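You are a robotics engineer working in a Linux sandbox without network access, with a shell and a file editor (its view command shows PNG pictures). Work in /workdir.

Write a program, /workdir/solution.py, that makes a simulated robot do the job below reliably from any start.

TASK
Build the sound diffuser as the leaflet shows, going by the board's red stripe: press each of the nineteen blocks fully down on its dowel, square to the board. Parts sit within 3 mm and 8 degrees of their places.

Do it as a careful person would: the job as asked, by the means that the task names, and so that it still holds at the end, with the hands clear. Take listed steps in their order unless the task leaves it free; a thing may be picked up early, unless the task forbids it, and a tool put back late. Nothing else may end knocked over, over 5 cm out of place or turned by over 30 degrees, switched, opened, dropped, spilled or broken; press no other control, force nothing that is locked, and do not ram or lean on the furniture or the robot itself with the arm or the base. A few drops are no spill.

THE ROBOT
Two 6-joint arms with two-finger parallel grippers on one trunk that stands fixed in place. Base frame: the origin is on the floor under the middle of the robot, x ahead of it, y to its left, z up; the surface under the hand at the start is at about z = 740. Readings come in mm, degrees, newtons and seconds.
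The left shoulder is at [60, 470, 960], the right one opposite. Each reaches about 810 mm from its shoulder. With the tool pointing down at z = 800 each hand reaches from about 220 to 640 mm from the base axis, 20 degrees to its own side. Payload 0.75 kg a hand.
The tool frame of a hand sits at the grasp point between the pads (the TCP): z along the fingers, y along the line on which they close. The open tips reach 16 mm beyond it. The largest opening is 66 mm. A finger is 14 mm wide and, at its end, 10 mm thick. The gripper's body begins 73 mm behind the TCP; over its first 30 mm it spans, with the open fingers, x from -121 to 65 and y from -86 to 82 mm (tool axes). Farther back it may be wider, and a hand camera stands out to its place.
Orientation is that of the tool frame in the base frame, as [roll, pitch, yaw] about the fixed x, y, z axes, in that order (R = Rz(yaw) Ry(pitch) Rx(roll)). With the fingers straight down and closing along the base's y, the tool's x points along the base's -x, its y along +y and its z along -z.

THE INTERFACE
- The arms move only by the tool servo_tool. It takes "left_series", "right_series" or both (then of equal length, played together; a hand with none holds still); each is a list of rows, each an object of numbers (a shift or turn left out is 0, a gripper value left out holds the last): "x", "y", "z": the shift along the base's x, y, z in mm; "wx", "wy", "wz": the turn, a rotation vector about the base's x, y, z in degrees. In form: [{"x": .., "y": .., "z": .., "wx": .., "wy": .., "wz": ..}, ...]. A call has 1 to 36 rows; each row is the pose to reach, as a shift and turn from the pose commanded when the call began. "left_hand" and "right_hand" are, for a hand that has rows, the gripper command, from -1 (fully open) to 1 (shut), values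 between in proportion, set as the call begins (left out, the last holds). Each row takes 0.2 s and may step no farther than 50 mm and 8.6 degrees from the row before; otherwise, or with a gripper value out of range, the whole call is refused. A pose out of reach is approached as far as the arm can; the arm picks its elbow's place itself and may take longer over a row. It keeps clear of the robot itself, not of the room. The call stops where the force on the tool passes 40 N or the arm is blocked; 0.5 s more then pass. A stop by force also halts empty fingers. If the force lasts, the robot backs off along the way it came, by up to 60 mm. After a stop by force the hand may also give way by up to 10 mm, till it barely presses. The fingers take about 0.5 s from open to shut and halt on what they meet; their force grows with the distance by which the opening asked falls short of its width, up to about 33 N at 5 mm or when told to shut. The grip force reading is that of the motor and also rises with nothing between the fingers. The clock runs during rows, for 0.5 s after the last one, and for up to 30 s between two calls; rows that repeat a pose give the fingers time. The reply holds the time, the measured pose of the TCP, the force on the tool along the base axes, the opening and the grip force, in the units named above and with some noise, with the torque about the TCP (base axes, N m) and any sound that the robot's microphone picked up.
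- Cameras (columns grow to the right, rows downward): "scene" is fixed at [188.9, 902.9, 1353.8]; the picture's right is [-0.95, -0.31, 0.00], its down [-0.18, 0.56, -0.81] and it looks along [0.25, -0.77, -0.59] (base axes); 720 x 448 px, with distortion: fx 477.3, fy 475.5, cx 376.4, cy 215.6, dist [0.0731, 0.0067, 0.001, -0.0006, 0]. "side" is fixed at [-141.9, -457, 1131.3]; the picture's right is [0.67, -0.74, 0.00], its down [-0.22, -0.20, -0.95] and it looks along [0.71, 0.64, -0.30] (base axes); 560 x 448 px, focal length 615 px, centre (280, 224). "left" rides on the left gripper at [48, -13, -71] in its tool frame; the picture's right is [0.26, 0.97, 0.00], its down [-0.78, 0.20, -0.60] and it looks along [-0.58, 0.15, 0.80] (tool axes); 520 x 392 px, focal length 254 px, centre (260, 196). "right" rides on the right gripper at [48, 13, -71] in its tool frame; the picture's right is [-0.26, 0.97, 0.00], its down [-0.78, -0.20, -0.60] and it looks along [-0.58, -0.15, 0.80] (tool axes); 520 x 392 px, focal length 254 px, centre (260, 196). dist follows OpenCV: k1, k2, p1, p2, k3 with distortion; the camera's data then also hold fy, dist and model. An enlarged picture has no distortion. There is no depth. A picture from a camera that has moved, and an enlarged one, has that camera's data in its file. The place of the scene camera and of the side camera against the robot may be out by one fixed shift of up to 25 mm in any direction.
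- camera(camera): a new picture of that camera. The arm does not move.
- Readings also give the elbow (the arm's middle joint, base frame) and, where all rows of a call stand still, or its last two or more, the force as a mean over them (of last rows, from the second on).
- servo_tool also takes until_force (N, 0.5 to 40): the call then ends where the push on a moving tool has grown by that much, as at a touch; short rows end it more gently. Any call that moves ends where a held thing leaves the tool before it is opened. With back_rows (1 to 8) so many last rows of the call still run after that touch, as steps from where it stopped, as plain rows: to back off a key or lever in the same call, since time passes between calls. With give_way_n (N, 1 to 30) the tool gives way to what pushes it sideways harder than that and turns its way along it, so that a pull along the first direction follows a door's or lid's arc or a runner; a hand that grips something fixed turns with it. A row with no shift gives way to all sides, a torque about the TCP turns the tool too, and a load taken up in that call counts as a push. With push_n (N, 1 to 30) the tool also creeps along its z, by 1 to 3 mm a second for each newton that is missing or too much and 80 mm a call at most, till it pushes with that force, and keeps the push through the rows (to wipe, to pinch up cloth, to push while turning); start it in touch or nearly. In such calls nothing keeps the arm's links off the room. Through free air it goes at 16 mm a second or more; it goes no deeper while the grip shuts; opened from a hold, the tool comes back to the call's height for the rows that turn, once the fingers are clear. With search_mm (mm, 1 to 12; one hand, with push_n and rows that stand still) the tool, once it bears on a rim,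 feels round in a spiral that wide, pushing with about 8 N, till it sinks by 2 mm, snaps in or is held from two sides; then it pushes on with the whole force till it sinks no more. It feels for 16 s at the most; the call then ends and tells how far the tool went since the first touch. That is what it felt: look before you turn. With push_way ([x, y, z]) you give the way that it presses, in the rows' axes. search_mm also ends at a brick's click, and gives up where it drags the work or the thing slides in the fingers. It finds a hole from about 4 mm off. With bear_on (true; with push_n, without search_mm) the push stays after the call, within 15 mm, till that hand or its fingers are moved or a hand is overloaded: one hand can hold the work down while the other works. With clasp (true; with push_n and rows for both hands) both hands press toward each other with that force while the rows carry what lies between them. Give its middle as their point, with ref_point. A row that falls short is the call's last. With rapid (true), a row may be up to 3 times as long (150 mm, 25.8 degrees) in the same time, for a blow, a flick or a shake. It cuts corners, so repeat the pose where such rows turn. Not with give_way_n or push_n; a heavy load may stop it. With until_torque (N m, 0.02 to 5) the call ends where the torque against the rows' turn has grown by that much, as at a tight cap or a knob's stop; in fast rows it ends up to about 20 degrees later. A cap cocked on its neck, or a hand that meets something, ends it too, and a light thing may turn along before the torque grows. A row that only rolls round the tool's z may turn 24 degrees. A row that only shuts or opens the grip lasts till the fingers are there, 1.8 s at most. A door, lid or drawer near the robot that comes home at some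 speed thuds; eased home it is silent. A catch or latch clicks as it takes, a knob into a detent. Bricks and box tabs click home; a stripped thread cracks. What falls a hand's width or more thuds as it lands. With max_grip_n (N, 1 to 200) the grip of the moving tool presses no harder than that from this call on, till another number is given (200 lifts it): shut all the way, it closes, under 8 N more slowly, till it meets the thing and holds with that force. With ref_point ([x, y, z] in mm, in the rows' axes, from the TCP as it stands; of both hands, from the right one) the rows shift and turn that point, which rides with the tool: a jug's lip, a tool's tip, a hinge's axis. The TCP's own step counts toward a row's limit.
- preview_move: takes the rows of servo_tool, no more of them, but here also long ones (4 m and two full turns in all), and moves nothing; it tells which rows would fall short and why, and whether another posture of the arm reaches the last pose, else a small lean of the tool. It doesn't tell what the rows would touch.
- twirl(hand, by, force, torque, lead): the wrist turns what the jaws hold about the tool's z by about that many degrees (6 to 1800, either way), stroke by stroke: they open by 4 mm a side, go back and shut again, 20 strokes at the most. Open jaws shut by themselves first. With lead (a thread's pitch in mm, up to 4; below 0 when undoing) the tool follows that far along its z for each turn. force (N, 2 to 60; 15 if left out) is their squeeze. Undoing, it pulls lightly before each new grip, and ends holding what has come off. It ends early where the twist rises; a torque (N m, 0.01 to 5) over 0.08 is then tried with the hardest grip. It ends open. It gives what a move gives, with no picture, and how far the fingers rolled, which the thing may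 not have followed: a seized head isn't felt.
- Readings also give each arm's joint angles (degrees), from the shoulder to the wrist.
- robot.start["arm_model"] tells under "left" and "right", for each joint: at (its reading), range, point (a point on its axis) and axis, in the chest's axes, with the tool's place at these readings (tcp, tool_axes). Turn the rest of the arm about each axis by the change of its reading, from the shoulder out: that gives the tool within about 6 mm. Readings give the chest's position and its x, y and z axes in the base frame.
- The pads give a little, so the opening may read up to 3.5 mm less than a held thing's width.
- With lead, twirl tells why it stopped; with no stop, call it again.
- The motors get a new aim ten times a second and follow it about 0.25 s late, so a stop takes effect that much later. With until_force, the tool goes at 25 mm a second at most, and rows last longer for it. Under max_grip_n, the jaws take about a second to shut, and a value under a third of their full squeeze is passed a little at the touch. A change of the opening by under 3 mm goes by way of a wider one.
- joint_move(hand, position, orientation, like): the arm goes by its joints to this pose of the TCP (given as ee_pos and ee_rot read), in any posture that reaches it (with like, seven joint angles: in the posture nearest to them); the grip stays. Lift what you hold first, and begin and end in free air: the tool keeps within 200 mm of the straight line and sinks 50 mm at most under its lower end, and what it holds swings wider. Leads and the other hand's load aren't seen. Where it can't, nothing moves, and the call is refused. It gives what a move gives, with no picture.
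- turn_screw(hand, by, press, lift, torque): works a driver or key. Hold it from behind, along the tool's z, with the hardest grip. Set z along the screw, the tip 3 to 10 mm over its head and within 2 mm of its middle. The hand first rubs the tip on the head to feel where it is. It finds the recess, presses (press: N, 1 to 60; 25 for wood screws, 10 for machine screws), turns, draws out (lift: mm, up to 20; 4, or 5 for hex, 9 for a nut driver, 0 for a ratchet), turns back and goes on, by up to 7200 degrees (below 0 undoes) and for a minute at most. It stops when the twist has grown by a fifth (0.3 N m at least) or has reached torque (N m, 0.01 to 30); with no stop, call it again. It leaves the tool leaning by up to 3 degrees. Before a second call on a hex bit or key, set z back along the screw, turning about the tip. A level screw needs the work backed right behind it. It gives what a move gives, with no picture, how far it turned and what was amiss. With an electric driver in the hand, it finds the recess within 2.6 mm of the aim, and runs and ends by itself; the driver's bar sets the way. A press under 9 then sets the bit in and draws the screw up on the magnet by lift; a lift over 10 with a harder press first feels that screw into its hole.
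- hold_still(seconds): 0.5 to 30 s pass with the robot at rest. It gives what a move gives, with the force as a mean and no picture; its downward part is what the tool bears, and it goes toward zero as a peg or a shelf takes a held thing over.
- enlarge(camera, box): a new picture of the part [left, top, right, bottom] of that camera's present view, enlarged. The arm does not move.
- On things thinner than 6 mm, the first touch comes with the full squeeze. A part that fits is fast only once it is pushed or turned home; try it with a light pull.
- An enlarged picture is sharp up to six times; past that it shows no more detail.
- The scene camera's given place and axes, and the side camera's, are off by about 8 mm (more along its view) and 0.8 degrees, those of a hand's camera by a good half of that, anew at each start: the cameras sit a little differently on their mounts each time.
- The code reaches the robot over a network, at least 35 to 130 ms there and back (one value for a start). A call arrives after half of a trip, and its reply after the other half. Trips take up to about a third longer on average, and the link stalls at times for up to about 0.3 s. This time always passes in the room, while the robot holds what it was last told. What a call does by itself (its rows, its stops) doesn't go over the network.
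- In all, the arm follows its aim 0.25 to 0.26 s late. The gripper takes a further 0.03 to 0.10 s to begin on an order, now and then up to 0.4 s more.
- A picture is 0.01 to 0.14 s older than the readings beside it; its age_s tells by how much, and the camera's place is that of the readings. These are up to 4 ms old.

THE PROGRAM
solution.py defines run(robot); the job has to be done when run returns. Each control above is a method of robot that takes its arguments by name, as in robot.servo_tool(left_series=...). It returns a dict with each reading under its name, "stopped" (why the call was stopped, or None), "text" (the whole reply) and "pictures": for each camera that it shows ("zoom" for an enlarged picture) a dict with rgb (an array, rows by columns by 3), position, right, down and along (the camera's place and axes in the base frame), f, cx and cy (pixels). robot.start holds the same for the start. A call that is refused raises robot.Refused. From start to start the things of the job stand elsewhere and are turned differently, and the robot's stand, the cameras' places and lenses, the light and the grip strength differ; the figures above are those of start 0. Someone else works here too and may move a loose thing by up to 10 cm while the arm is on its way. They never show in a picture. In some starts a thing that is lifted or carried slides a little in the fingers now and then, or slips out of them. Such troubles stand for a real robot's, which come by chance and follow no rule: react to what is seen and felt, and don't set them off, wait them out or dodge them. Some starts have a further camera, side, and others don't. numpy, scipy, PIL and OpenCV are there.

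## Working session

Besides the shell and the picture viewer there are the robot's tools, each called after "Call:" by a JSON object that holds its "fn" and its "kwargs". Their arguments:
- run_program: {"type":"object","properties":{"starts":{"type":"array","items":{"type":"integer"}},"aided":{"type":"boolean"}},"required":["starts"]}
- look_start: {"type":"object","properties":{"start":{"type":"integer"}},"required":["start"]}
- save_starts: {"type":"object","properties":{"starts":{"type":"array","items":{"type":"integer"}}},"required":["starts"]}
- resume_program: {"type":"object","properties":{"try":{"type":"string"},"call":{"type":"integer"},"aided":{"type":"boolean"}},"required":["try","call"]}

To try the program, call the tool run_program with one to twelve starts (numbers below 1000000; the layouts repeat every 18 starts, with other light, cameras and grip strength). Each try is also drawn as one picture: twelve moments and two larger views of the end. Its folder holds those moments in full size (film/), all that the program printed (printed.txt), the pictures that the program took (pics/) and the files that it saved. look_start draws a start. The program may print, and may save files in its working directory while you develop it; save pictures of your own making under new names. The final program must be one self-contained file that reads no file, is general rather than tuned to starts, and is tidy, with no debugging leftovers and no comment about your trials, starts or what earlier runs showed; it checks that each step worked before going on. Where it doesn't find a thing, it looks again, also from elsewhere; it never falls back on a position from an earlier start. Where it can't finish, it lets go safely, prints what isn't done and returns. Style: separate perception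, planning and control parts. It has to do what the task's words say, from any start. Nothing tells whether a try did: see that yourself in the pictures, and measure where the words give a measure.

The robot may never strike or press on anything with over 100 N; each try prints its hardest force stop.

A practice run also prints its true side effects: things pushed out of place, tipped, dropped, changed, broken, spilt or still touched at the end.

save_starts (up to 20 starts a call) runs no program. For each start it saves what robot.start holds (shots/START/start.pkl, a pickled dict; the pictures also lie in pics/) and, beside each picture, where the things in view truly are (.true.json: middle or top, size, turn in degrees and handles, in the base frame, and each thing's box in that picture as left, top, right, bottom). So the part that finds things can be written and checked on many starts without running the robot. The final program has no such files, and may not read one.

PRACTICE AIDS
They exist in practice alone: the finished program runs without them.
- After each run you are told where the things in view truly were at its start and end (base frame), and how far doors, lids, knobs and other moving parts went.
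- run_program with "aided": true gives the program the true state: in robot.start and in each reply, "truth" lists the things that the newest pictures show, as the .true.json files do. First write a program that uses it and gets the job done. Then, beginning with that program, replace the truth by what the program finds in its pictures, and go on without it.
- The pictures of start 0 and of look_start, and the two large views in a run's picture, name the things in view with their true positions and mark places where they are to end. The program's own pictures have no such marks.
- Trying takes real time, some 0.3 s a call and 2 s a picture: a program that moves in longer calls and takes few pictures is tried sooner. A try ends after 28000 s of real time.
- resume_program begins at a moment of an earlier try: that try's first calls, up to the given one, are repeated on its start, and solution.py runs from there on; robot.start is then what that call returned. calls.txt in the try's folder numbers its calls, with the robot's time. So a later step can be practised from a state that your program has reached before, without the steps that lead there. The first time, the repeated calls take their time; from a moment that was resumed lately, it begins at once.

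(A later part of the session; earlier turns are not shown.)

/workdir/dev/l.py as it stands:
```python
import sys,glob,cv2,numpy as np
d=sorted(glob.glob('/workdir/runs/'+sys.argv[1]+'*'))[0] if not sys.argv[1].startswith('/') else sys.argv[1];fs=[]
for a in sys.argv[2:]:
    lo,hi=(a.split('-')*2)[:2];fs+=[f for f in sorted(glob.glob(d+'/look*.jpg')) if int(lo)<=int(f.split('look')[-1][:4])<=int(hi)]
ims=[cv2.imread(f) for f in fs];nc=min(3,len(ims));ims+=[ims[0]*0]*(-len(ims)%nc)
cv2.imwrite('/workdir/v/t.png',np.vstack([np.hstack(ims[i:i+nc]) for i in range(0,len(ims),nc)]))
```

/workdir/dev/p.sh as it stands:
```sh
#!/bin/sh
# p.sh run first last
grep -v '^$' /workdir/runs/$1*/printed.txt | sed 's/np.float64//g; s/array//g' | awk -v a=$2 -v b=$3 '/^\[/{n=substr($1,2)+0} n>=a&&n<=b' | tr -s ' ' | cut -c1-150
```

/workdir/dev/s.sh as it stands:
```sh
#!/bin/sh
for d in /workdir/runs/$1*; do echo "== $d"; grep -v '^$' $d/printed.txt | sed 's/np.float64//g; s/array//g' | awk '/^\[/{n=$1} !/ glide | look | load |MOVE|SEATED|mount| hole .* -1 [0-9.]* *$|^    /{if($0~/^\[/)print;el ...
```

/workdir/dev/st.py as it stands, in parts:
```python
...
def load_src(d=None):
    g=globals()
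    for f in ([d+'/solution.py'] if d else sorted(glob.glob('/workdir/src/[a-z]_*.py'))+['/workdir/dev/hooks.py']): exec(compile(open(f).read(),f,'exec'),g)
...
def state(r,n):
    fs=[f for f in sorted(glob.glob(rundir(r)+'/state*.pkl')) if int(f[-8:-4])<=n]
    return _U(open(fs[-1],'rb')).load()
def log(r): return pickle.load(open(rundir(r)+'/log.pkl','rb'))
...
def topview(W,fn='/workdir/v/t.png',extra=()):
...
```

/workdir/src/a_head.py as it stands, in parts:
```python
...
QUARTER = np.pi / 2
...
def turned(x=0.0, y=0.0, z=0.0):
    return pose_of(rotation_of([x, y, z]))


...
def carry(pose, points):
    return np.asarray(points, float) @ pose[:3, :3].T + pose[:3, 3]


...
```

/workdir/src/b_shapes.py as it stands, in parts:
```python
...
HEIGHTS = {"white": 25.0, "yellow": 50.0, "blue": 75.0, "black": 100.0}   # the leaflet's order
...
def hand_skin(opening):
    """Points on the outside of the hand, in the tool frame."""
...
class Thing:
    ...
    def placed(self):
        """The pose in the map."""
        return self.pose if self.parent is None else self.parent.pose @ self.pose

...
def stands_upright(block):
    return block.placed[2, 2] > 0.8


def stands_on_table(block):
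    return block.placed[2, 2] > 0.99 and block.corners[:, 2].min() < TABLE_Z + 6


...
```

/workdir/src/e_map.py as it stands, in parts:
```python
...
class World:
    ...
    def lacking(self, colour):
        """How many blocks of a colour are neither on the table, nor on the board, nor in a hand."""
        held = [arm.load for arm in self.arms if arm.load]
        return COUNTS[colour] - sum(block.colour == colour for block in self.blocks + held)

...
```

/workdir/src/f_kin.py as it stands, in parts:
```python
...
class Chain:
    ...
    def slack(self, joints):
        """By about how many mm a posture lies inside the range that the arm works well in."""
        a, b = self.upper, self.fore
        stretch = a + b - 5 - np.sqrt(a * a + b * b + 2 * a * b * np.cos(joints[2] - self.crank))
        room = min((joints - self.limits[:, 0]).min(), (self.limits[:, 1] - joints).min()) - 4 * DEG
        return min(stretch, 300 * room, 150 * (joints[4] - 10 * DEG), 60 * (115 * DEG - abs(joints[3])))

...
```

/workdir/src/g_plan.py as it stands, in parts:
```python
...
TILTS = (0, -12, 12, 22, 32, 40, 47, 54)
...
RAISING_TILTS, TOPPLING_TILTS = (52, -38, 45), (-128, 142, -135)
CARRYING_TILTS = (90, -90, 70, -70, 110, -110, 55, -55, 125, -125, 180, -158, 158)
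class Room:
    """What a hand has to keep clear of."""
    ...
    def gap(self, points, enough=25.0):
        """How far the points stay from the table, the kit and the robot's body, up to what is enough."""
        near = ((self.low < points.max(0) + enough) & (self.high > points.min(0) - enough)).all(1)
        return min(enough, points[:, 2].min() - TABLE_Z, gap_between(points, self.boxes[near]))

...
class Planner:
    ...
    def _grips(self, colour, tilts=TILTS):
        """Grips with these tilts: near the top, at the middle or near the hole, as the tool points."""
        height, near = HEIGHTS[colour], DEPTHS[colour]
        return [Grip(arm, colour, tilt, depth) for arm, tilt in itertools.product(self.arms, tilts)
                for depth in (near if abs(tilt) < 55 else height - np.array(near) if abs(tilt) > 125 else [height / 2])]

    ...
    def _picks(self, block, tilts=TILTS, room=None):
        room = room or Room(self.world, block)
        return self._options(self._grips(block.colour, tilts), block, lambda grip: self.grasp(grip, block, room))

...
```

```bash
cd /workdir; dev/s.sh 019 22 | cut -c1-120
```

```text
== /workdir/runs/019_start100
[415 Trying again: the right arm stopped: stopped in row 5 (right hand): the force on the tool passed its limit at 45 N 
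[423 Trying again: the right arm stopped: stopped in row 5 (right hand): the force on the tool passed its limit at 41 N 
[433 Trying again: the right arm stopped: stopped in row 8 (right hand): the force on the tool passed its limit at 40 N 
[442 Trying again: the right arm stopped: stopped in row 6 (right hand): the force on the tool passed its limit at 42 N 
[450 Trying again: the right arm stopped: stopped in row 6 (right hand): the force on the tool passed its limit at 40 N 
[459 Trying again: the right arm stopped: stopped in row 8 (right hand): the force on the tool passed its limit at 40 N 
[470 Trying again: the right arm stopped: stopped in row 5 (right hand): the force on the tool passed its limit at 41 N 
[478 Trying again: the right arm stopped: stopped in row 6 (right hand): the force on the tool passed its limit at 42 N 
[487 Trying again: the right arm stopped: stopped in row 8 (right hand): the force on the tool passed its limit at 43 N 
[496 Trying again: the right arm stopped: stopped in row 6 (right hand): the force on the tool passed its limit at 43 N 
[504 Trying again: the right arm stopped: stopped in row 6 (right hand): the force on the tool passed its limit at 42 N 
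[513 Trying again: the right arm stopped: stopped in row 8 (right hand): the force on the tool passed its limit at 40 N 
2 [523 Trying again: the right arm stopped: stopped in row 6 (right hand): the force on the tool passed its limit at 40 
[540 Trying again: the right arm stopped: stopped in row 8 (right hand): the force on the tool passed its limit at 42 N 
[549 Trying again: the right arm stopped: stopped in row 5 (right hand): the force on the tool passed its limit at 43 N 
[557 Trying again: the right arm stopped: stopped in row 6 (right hand): the force on the tool passed its limit at 41 N 
[566 Trying again: the right arm stopped: stopped in row 1 (right hand): the force on the tool passed its limit at 41 N 
[576 Trying again: the right arm stopped: stopped in row 6 (right hand): the force on the tool passed its limit at 40 N 
[584 Trying again: the right arm stopped: stopped in row 5 (right hand): the force on the tool passed its limit at 42 N 
[584 Stopping: too many steps went wrong
[584 Not done: no white block at (column, row) (-2, -1); no yellow block at (column, row) (-2, -2); no yellow block at (
[586 1708s] END seated 4 worst [0.86 1.14 0.97] real 1791s cpu 268s
== /workdir/runs/019_start101
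[34 107s] SABOTAGE drop white [402. 369. 833.]
[34 Trying again: the held thing left
[108 262s] SABOTAGE drop white [286. 207. 838.]
[108 Trying again: the held thing left
[136 372s] SABOTAGE drop white [305.  38. 793.]
[136 Trying again: the held thing left
[160 504s] SABOTAGE loose white 33
[161 Trying again: a white block is not free to take where it was
[300 Stopping: no white block can be brought to its dowel
[300 Not done: no white block at (column, row) (2, 0); no yellow block at (column, row) (-2, -2); no yellow block at (co
[301 1164s] END seated 4 worst [0.53 1.12 1.09] real 1315s cpu 310s
== /workdir/runs/019_start102
[30 103s] SABOTAGE loose white 39
[31 103s]  hole yellow [394.  71. 765.] 1 0.17 
[31 Trying again: a white block is not free to take where it was
[35 122s]  hole yellow [394.  71. 765.] 1 0.18 
[89 226s] SABOTAGE loose white 23
2 [90 Trying again: a white block is not free to take where it was
[127 365s] SABOTAGE drop white [330.  41. 846.]
[127 Trying again: the held thing left
[207 544s] SABOTAGE board 60
[242 606s] MEND (-1, 1)
[342 838s] MEND (1, 1)
[399 956s] SABOTAGE drop blue [549. 147. 919.]
[399 Trying again: the held thing left
[435 1079s] SABOTAGE drop blue [446. 126. 939.]
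[435 Trying again: the held thing left
[449 1156s]  hole blue [569. 101. 757.] -1 -0.04 FLIP
[458 1199s]  hole black [490. -39. 757.] 1 0.77 FLIP
[513 1371s]  hole blue [429.  37. 778.] 1 -0.12 
[563 Stopping: no blue block can be brought to its dowel
[563 Not done: no blue block at (column, row) (0, -2); no black block at (column, row) (-2, 0); no black block at (colum
[564 1518s] END seated 14 worst [0.75 1.02 0.71] real 1540s cpu 305s
== /workdir/runs/019_start104
[36 Trying again: a white block is not free to take where it was
[60 175s] SABOTAGE board 59
[79 227s] SABOTAGE drop white [392. 291. 836.]
[79 Trying again: the held thing left
[90 272s]  hole white [402. 343. 752.] 1 0.73 FLIP
[113 349s] SABOTAGE drop white [570. 522. 808.]
[113 Trying again: the held thing left
[121 364s]  hole white [567. 526. 754.] 1 0.72 FLIP
[144 449s] SABOTAGE loose black 25
[145 Trying again: a black block is not free to take where it was
[171 523s] SABOTAGE drop white [431. 540. 805.]
[171 Trying again: the held thing left
[242 694s] SABOTAGE loose white 75
[243 Trying again: a white block is not free to take where it was
[536 1384s] SABOTAGE drop blue [435. -96. 841.]
[536 Trying again: the held thing left
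[596 1557s] SABOTAGE drop black [510. 360. 956.]
[596 Trying again: the held thing left
[686 Trying again: the left arm stopped: stopped in row 9 (left hand): the held thing left the tool; the commanded pose 
[763 Done: all nineteen blocks are pressed home
[765 2067s] END seated 19 worst [0.65 0.89 1.67] real 2047s cpu 417s
== /workdir/runs/019_start105
[85 203s] SABOTAGE drop white [295. -91. 838.]
[85 Trying again: the held thing left
[126 296s] SABOTAGE drop white [335.  44. 825.]
[126 Trying again: the held thing left
[163 418s] SABOTAGE board 56
[203 Stopping: no white block can be brought to its dowel
[203 Not done: no white block at (column, row) (1, -2); no yellow block at (column, row) (-2, -2); no yellow block at (c
[204 568s] END seated 4 worst [0.43 1.13 0.74] real 637s cpu 105s
== /workdir/runs/019_start106
[28 88s] SABOTAGE loose blue 44
[31 Trying again: a blue block is not free to take where it was
[40 156s] SABOTAGE drop blue [369. 226. 847.]
[40 Trying again: the held thing left
[121 343s] SABOTAGE drop white [494. 298. 824.]
[121 Trying again: the held thing left
[170 Trying again: a white block is not free to take where it was
[175 497s] SABOTAGE loose white 61
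[176 Trying again: a white block is not free to take where it was
[232 628s] SABOTAGE drop yellow [520. 126. 846.]
[232 Trying again: the held thing left
[246 689s]  hole yellow [512. 175. 781.] -1 -0.01 FLIP
[378 Stopping: no yellow block can be brought to its dowel
[378 Not done: no yellow block at (column, row) (0, -1); no blue block at (column, row) (-2, 2); no blue block at (colum
[380 1035s] END seated 9 worst [0.38 1.34 0.72] real 1009s cpu 186s
```

```bash
cd /workdir && dev/s.sh 019_start100 100 | head -22 | cut -c1-130; grep -n "MOVE" runs/019_start100/printed.txt | sed 's/np.float64//g; s/array//g' | tr -s ' ' | cut -c1-130 | sed -n '8,18p'
```

```text
== /workdir/runs/019_start100
[51 142s] SABOTAGE drop white [313. 162. 842.]
[51 Trying again: the held thing left
[109 291s] SABOTAGE board 98
[174 Trying again: the fingers did not get down round the block
[194 565s]  hole white [292. -99. 752.] 1 0.71 FLIP
[196 578s] SABOTAGE loose white 64
[197 578s]  hole white [291. -94. 754.] 1 0.57 FLIP
[197 Trying again: a white block is not free to take where it was
[220 Trying again: the right arm stopped: stopped in row 6 (right hand): the force on the tool passed its limit at 42 N (the readi
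[260 839s]  hole white [ 410. -210.  757.] 1 0.48 FLIP
[267 Trying again: the right arm stopped: stopped in row 5 (right hand): the force on the tool passed its limit at 42 N (the readi
[277 Trying again: the right arm stopped: stopped in row 8 (right hand): the force on the tool passed its limit at 40 N (the readi
[280 899s] SABOTAGE loose white 86
[283 Trying again: a white block is not free to take where it was
[287 919s]  hole white [ 410. -210.  757.] 1 0.46 FLIP
[294 Trying again: the right arm stopped: stopped in row 5 (right hand): the force on the tool passed its limit at 42 N (the readi
[302 Trying again: the right arm stopped: stopped in row 8 (right hand): the force on the tool passed its limit at 42 N (the readi
[311 Trying again: the right arm stopped: stopped in row 6 (right hand): the force on the tool passed its limit at 45 N (the readi
[319 Trying again: the right arm stopped: stopped in row 5 (right hand): the force on the tool passed its limit at 41 N (the readi
[328 Trying again: the right arm stopped: stopped in row 8 (right hand): the force on the tool passed its limit at 43 N (the readi
[337 Trying again: the right arm stopped: stopped in row 6 (right hand): the force on the tool passed its limit at 41 N (the readi
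94:[136 402s] MOVE white ((4.5), ([358., 137., 765.]), 'left', 0, 26, None, ([300., 40.])) 0.4s
104:[150 432s] MOVE white ((22.4), ([312., 163., 754.]), 'left', 70, 12.5, None, ([290., 150.])) 0.3s
116:[169 493s] MOVE white ((26.9), ([291., 150., 757.]), 'left', 52, 11, None, ([570., 200.])) 0.5s
122:[174 507s] MOVE white ((31.2), ([291., 150., 757.]), 'right', 52, 11, None, ([ 290., -100.])) 0.4s
135:[194 565s] MOVE white ((51.0), ([292., -99., 752.]), 'right', 142, (14.0), None, ([ 310., -160.])) 0.7s
140:[197 578s] MOVE white ((12.5), ([291., -94., 754.]), 'right', 180, (14.0), None, ([ 290., -100.])) 1.1s
152:[210 616s] MOVE white ((45.5), ([ 291., -100., 753.]), 'right', 142, (14.0), None, ([ 350., -210.])) 0.7s
168:[234 694s] MOVE white None 0.4s
173:[247 771s] MOVE white None 0.4s
178:[260 839s] MOVE white ((62.9), ([ 410., -210., 757.]), 'right', 52, 11, None, ([ 370., -150.])) 0.6s
186:[267 856s] MOVE white ((63.1), ([ 410., -210., 757.]), 'right', -38, 11, None, ([ 330., -130.])) 0.7s
```

```bash
cd /workdir && dev/p.sh 019_start100 169 174; dev/p.sh 019_start100 210 234;  dev/p.sh 019_start100 260 268; python3 dev/l.py 019_start100 170-173 197 211-222 261-266
```

```text
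[169 493s] look l 1 [-0.8 1.25 -0.96 -0.07 0.08 0.28] 570 0.91 [0, 0, 0, 0] 0.6s
[169 493s] MOVE white ((26.9), ([291., 150., 757.]), 'left', 52, 11, None, ([570., 200.])) 0.5s
[171 502s] look l 1 [ 0.26 0.97 0.61 -0.23 -0.21 -0.21] 378 0.88 [0, 0, 0, 0] 0.4s
[172 504s] glide z794.4 [ 0.41 0.4 -1.33 0.02 0.15 0.06] [-4.6 6.8 3. ] 
[173 506s] glide z763.4 [ 1.8 -3.65 2.57 -0.61 -0.29 0.07] [-3.7 6.5 5.1] 
[174 507s] glide z763.4 [ 2.11 -4.52 1.02 -0.9 -0.43 0. ] [ 2.7 -5.6 6.2] 
Trying again: the fingers did not get down round the block
[174 507s] MOVE white ((31.2), ([291., 150., 757.]), 'right', 52, 11, None, ([ 290., -100.])) 0.4s
[210 616s] hole white [ 291. -100. 753.] -1 0.61 
[210 616s] look r 1 [-0.13 -0.29 -0.24 0.05 -0.04 0.01] 275 0.92 [0, 0, 0, 0] 0.6s
[210 616s] MOVE white ((45.5), ([ 291., -100., 753.]), 'right', 142, (14.0), None, ([ 350., -210.])) 0.7s
[212 623s] hole white [ 291. -100. 753.] -1 0.57 
[212 623s] look r 1 [-0.78 -1.01 -0.33 -0.2 -0.01 -0. ] 49 0.87 [0, 0, 0, 0] 0.7s
[213 625s] glide z785.4 [ 1.56 0.09 0.35 -0.05 -0.23 -0.29] [-4.4 -5.8 3.3] 
[214 627s] glide z760.4 [ 0.27 0.05 0.49 0.07 -0.06 0.06] [-5. -5.2 5.3] 
[218 642s] load [-0.72 -0.29 0.06 0.16 0.15 0.05] 0.88
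[218 642s] look r 1 [-0.4 0.82 0.38 0.27 0.18 -0.09] 874 0.80 [0, 0, 0, 0] 0.8s
[220 647s] glide z768.6 [10.46 6.15 34.08 -0.4 0.9 -3.44] [3.4 2.3 3.2] 
Trying again: the right arm stopped: stopped in row 6 (right hand): the force on the tool passed its limit at 42 N (the readings are from after the st
[225 668s] load [ 0.11 0.19 -0.49 0.62 -0.83 0.36] 0.90
[225 668s] look r 1 [ 0.05 -0.22 -0.17 -0.06 -0.09 0.07] 0 0.00 [0, 0, 0, 0] 0.2s
[227 672s] glide z768.5 [ 0.74 1.1 0.15 -0.07 -0.12 0.04] [-4.9 -5. 3.8] 
[228 674s] glide z761.5 2.0 [-0.36 0.34 -0.44 0.14 0.01 0.01] [-1.4 -1.4 5.6] 
[230 678s] glide z811.3 [ 0.28 -0.29 -0.29 -0.28 0.04 -0.08] [ 4.5 6.4 -6.6] 
[231 678s] look r 1 [ 0. -0.24 -0.23 0.11 0.12 0. ] 40 0.80 [0, 0, 0, 0] 0.2s
[234 694s] look r 1 [ 0.6 0.67 1.63 0.14 -0.12 -0.04] 969 0.79 [1, 0, 0, 0] 7.6s
[234 694s] MOVE white None 0.4s
[260 839s] hole white [ 410. -210. 757.] 1 0.48 FLIP
[260 839s] look r 1 [ 1. -1.79 -1.28 -0.06 0.02 -0.04] 194 0.90 [0, 0, 0, 0] 0.9s
[260 839s] MOVE white ((62.9), ([ 410., -210., 757.]), 'right', 52, 11, None, ([ 370., -150.])) 0.6s
[262 847s] look r 1 [-0.54 0.63 -0.43 -0.03 0.01 0.04] 33 1.00 [0, 0, 0, 0] 0.4s
[263 849s] glide z794.6 [ 4.8 8.12 15.94 0.14 0.43 -2.84] [-9.9 -1.7 22.5] 
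[264 851s] glide z794.6 [ 3.84 7.47 15.01 -0.22 0.92 -3.22] [-2. 1.1 25.2] 
[265 852s] glide z794.6 [ 2.22 8.03 14.21 -0.59 1.63 -3.88] [-6. 2.8 26.9] 
[266 854s] glide z794.6 [ 2.5 8.03 13.88 -0.72 1.65 -4.02] [ 3.3 5.3 29.6] 
[267 856s] glide z763.5 [ 7.39 8.46 45.22 -0.72 2.29 -6.8 ] [1.4 0.7 2.9] 
Trying again: the right arm stopped: stopped in row 5 (right hand): the force on the tool passed its limit at 42 N (the readings are from after the st
[267 856s] MOVE white ((63.1), ([ 410., -210., 757.]), 'right', -38, 11, None, ([ 330., -130.])) 0.7s
```

View /workdir/v/t.png

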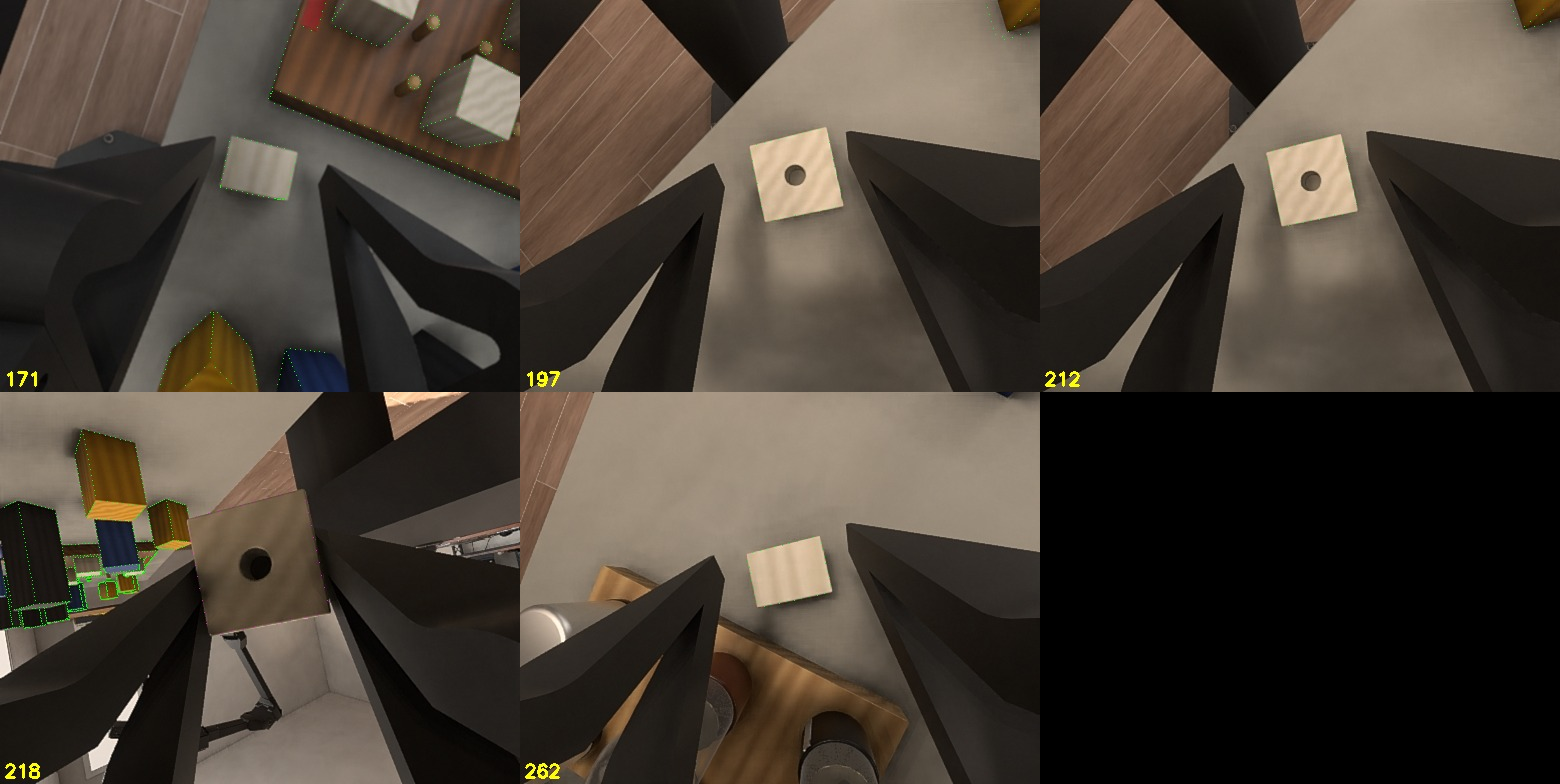

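```bash
cd /workdir && dev/p.sh 019_start104 672 700 | cut -c1-200; cat > /tmp/q.py <<'EOF'
exec(open('/workdir/dev/st.py').read());load_src()
L=log('019_start104')
for n in range(683,688):
    q=L[n][2];print(n,L[n][0],len(L[n][1].get('left_series',[])),q.get('left_ee_pos'),q.get('left_width'),q.get('left_finger_force'),q['stopped'],re.findall('heard.*',q['text']))
EOF
python3 /tmp/q.py; dev/p.sh 019_start105 126 145 | grep -v glide;  python3 dev/l.py 019_start105 127-136 200
```

```text
[672 1802s] glide z883.5 [ 0.28 -0.96 0.17 0.14 0.16 -0.02] [1.9 0. 2.5] 
[673 1803s] glide z873.5 [ 0.36 -0.79 -0.85 0.16 0.05 0.15] [ 0.4 -1.2 2.7] 
[674 1805s] glide z858.5 [ 0.31 0.13 -0.85 0.3 0.23 0.28] [-5.9 4.1 1. ] 
[675 1806s] glide z848.5 [ 1.24 -0.16 -0.64 0.21 0.21 0.21] [ 0.9 -1. 2.9] 
[676 1807s] glide z846.5 [ 0.72 -0.46 -0.66 0.11 0.07 -0.19] [ 15.6 -11.4 -3.1] 
[677 1809s] glide z836.5 [ 0.53 -0.17 1.06 0.14 0.16 -0. ] [ 0.2 -0.5 2.8] 
[678 1811s] glide z828.5 5.0 [0.55 0.24 2.26 0.05 0.05 0.02] [ 4.2 -2.9 14.4] L snap
[680 1816s] glide z898.3 [ 0.47 -0.19 1.44 -0.07 -0.17 -0.18] [ 8.3 -5. -3.3] L 
[681 1816s] look l 1 [-0.01 -0.12 -0.04 0.01 0. -0. ] 520 0.94 [0, 0, 0, 0] 1.5s
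[681 1816s] SEATED (0, 2) [0.83 0.47 0.41] True
[681 1816s] MOVE black ((8.2), ([517., 323., 790.]), 'left', 0, 24, (1, -1), None) 1.2s
[684 1825s] look l 1 [-0.05 -0.02 -0.13 0.17 0.02 0.09] 256 0.95 [0, 0, 0, 0] 1.7s
[685 1829s] glide z862.1 [ 0.16 0.06 -0.98 0.28 -0. 0.16] [1.7 0.2 3.2] L 
[686 1831s] glide z824.1 [-0.76 0.32 -0.3 0.13 0.4 0.18] [-0.8 -0.8 3.4] L 
Trying again: the left arm stopped: stopped in row 9 (left hand): the held thing left the tool; the commanded pose is now the measured one
[693 1848s] look l 1 [-0.02 0.31 0.6 -0.09 -0.12 -0.01] 896 0.86 [0, 0, 0, 0] 27.3s
[693 1848s] MOVE black ((10.3), ([516., 320., 790.]), 'left', -12, 24, (1, -1), None) 1.2s
[697 1887s] look l 1 [-0.26 -0.01 -0.63 0.01 0.11 0.01] 242 0.93 [0, 0, 0, 0] 1.2s
[698 1890s] glide z861.8 [ 0.44 0.13 0.02 -0. -0. 0.08] [-2.3 0.3 2.8] 
[699 1893s] glide z823.7 [-0.09 1.52 -0.15 0.24 -0.01 0.22] [0.8 0.5 3.9] 
683 servo_tool 21 [520.0, 324.9, 878.6] 44.2 0.1 None []
684 camera 0 None None None None []
685 servo_tool 5 [519.9, 324.4, 861.4] 44.2 0.1 None []
686 servo_tool 8 [518.9, 324.2, 823.9] 44.2 0.1 None []
687 servo_tool 1 [519.4, 324.2, 823.7] 33.5 33.3 None []
[126 296s] SABOTAGE drop white [335. 44. 825.]
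Trying again: the held thing left
[133 307s] look r 1 [-0.83 -0.64 -0.21 0.2 -0.11 -0.05] 1242 0.89 [1, 0, 0, 0] 12.7s
[135 328s] look r 1 [-0.48 0.54 0.15 -0.17 0.01 0.08] 663 0.90 [0, 0, 0, 0] 7.5s
[135 328s] MOVE white ((43.7), ([ 306., -150., 753.]), 'right', 0, 11, None, ([290., -60.])) 1.7s
[138 344s] look r 1 [ 0.35 -1.58 -0.86 0.05 0.09 -0.19] 289 0.91 [0, 0, 0, 0] 0.5s
[144 362s] load [-1.19 -0.35 -0.58 -0.19 0.76 0.16] 0.93
[144 362s] look r 1 [-0.29 0.6 0.41 -0.1 -0.07 0.04] 44 0.96 [0, 0, 0, 0] 0.3s
```

View /workdir/v/t.png

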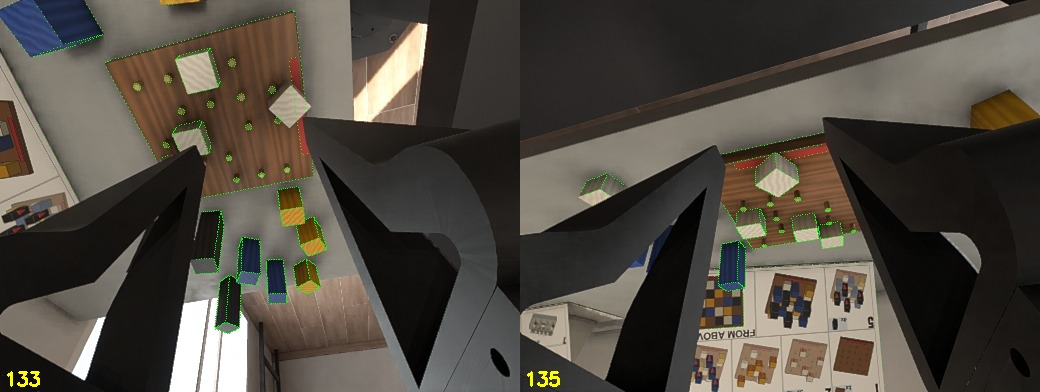

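```bash
cd /workdir && cat > /tmp/q.py <<'EOF'
exec(open('/workdir/dev/st.py').read());load_src()
L=log('019_start104')
for n in range(688,690):
    q=L[n][2];s=L[n][1].get('left_series',[]);print(n,L[n][0],len(s),[round(r['z']) for r in s[:12]],q.get('left_ee_pos'),q.get('left_width'),q.get('left_finger_force'),re.findall('heard.*',q['text']))
ims=[]
for r,n in (('019_start105',203),('019_start106',378),('019_start102',563)):
    S=state(r,n);W=S.world;P=S.planner;print(r,[W.lacking(c) for c in HEIGHTS])
    for b in W.loose:
        if not stands_on_table(b):
            print(b.colour,b.middle,b.placed[:3,2],b.placed[2,:3])
            room=Room(W,b)
            for tilts in (TILTS,) if stands_upright(b) else (CARRYING_TILTS,RAISING_TILTS):
                o=[]
                for g in P._grips(b.colour,tilts):
                    for k in range(4):
                        T=b.placed@turned(z=k*QUARTER)@g.pose
                        if T[2,2]<-0.5 and g.arm.slack(T)>4: o.append((round(room.gap(carry(T,hand_skin(44))),1),g.arm.side[0],g.tilt,g.depth))
                print(sorted(o)[::-1][:6],len(P._picks(b,tilts)))
    ims.append(topview(W,None))
cv2.imwrite('v/t2.png',np.hstack(ims))
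EOF
python3 /tmp/q.py 2>&1 | sed 's/np.float64//g; s/np.int64//g'; python3 dev/l.py 019_start106 246 370-378 | head; cp v/t.png v/t3.png; python3 dev/l.py 019_start102 449-458 555-563
```

```text
688 servo_tool 31 [19, 26, 38, 54, 72, 92, 112, 133, 151, 166, 178, 185] [519.0, 325.7, 927.5] 0.1 25.6 []
689 servo_tool 1 [0] [518.9, 325.7, 926.9] 39.8 0.0 []
019_start105 [0, 0, 0, 0]
white [321.2   62.12 770.73] [-0.  0.  1.] [-0.  0.  1.]
[(-0.7, 'r', 22, 11), (-0.7, 'l', 22, 11), (-0.9, 'r', 40, 11), (-0.9, 'r', 0, 11), (-0.9, 'l', 40, 11), (-0.9, 'l', 0, 11)] 0
019_start106 [0, 0, 0, 0]
yellow [511.33 174.26 780.87] [-0.83  0.55 -0.  ] [ 0.45  0.89 -0.  ]
[(-2.9, 'l', 70, 25.0), (-2.9, 'l', -70, 25.0), (-5.4, 'l', -55, 25.0), (-8.3, 'l', 90, 25.0), (-8.3, 'l', -90, 25.0), (-9.9, 'l', 55, 25.0)] 0
[(-10.7, 'l', 52, 26), (-11.1, 'l', 52, 12)] 0
019_start102 [0, 0, 0, 0]
blue [568.72 101.22 756.79] [-0.57 -0.82 -0.  ] [ 1.   -0.01 -0.  ]
[] 0
[] 0
```

View /workdir/v/t3.png

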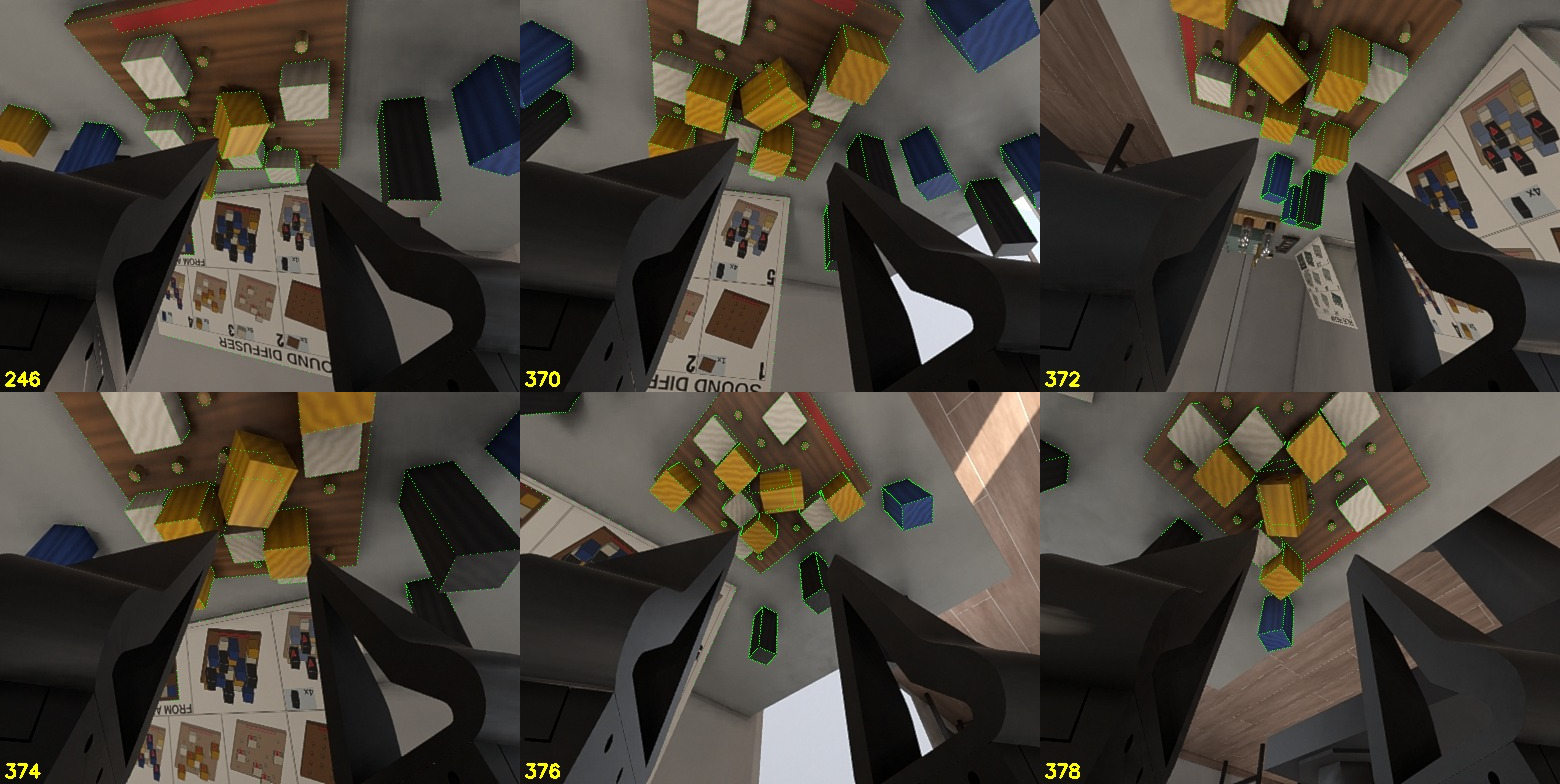

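View /workdir/v/t.png

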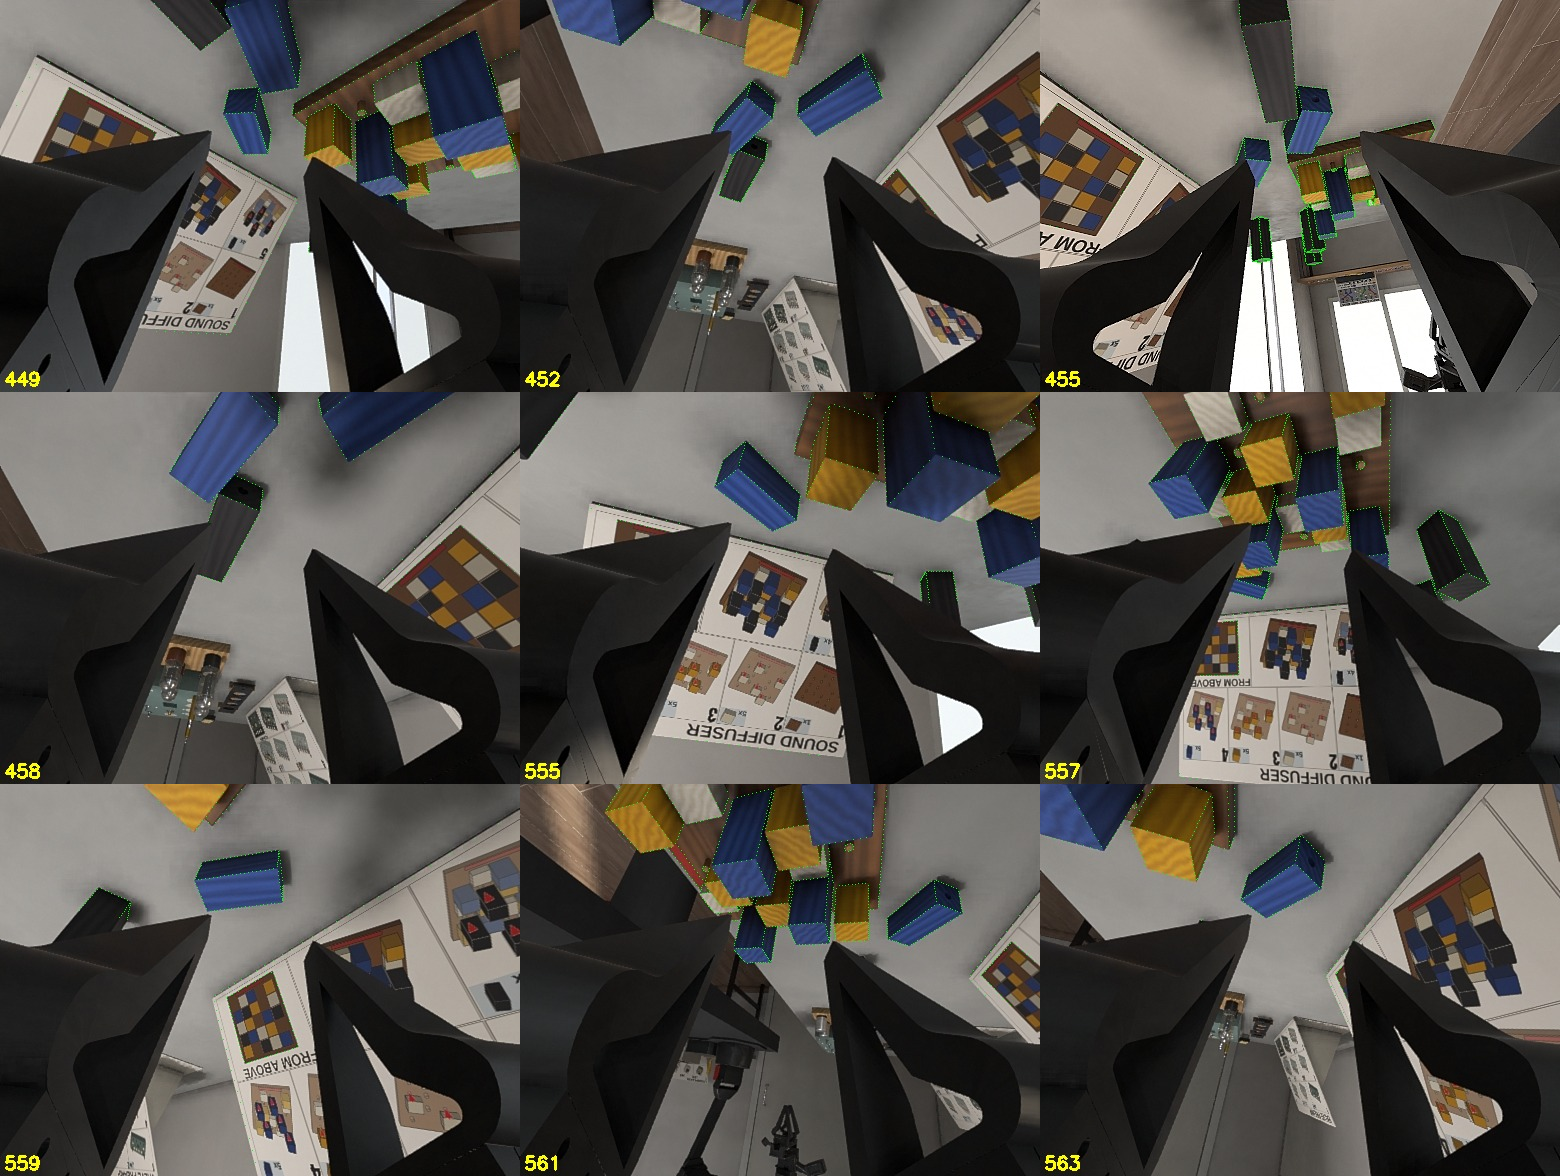

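```bash
cd /workdir && dev/p.sh 019_start104 30 40; dev/p.sh 019_start106 166 172; dev/p.sh 019_start102 89 96;  python3 - <<'EOF'
import glob,cv2,numpy as np
fs=[sorted(glob.glob('/workdir/runs/019_start%d/look%04d*'%k))[-1] for k in ((104,36),(106,170),(100,234),(102,31),(102,90),(100,231))]
ims=[cv2.imread(f) for f in fs];cv2.imwrite('/workdir/v/t.png',np.vstack([np.hstack(ims[:3]),np.hstack(ims[3:])]))
EOF
```

```text
[30 94s] look r 1 [-1.2 0.22 -0.47 0.08 -0.03 0.1 ] 133 0.91 [0, 0, 0, 0] 0.9s
[33 110s] look l 1 [ 0.69 -2.17 -0.41 0.02 -0.05 0.12] 229 0.89 [0, 0, 0, 0] 1.0s
[33 110s] MOVE white ((24.0), ([295., 21., 752.]), 'left', 0, 11, (2, 0), None) 1.0s
[36 120s] look l 1 [-0.35 0.55 -0.53 0.21 0.02 -0.13] 253 0.96 [0, 0, 0, 0] 0.6s
Trying again: a white block is not free to take where it was
[36 120s] MOVE white ((23.7), ([287., -9., 752.]), 'left', 0, 11, (2, 0), None) 1.1s
[38 126s] look l 1 [ 0.37 -0.09 -0.08 -0.02 0.09 -0.02] 224 0.95 [0, 0, 0, 0] 0.4s
[39 128s] glide z787.0 [ 0.02 0.81 -0.81 0.05 0.26 0.02] [-0.7 1.7 2.8] 
[40 130s] glide z762.0 [ 0.27 0.52 1.56 0.15 -0.15 -0.08] [ 1.1 -1.2 2.8] 
[166 450s] look l 1 [-0.03 -0.09 0.16 -0.06 -0. 0.04] 550 0.90 [0, 0, 0, 0] 0.4s
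[166 450s] SEATED (1, -2) [0.47 1.05 0.02] True
[166 450s] MOVE white ((78.6), ([494., 298., 753.]), 'left', 40, 11, None, ([370., 130.])) 2.0s
[170 463s] look l 1 [0.88 0.41 0.22 0.06 0.05 0.19] 386 0.88 [1, 0, 0, 0] 0.5s
Trying again: a white block is not free to take where it was
[89 226s] SABOTAGE loose white 23
[90 226s] look l 1 [-0.51 -1.31 -0.66 -0.05 -0.19 -0.06] 257 0.83 [1, 0, 0, 0] 0.5s
Trying again: a white block is not free to take where it was
[94 244s] look r 1 [ 0.1 0.45 -0.86 0.18 -0.14 -0.01] 1599 0.91 [0, 0, 0, 0] 1.9s
[94 244s] MOVE white ((25.2), ([319., -51., 753.]), 'left', 0, 11, (1, -2), None) 0.6s
```

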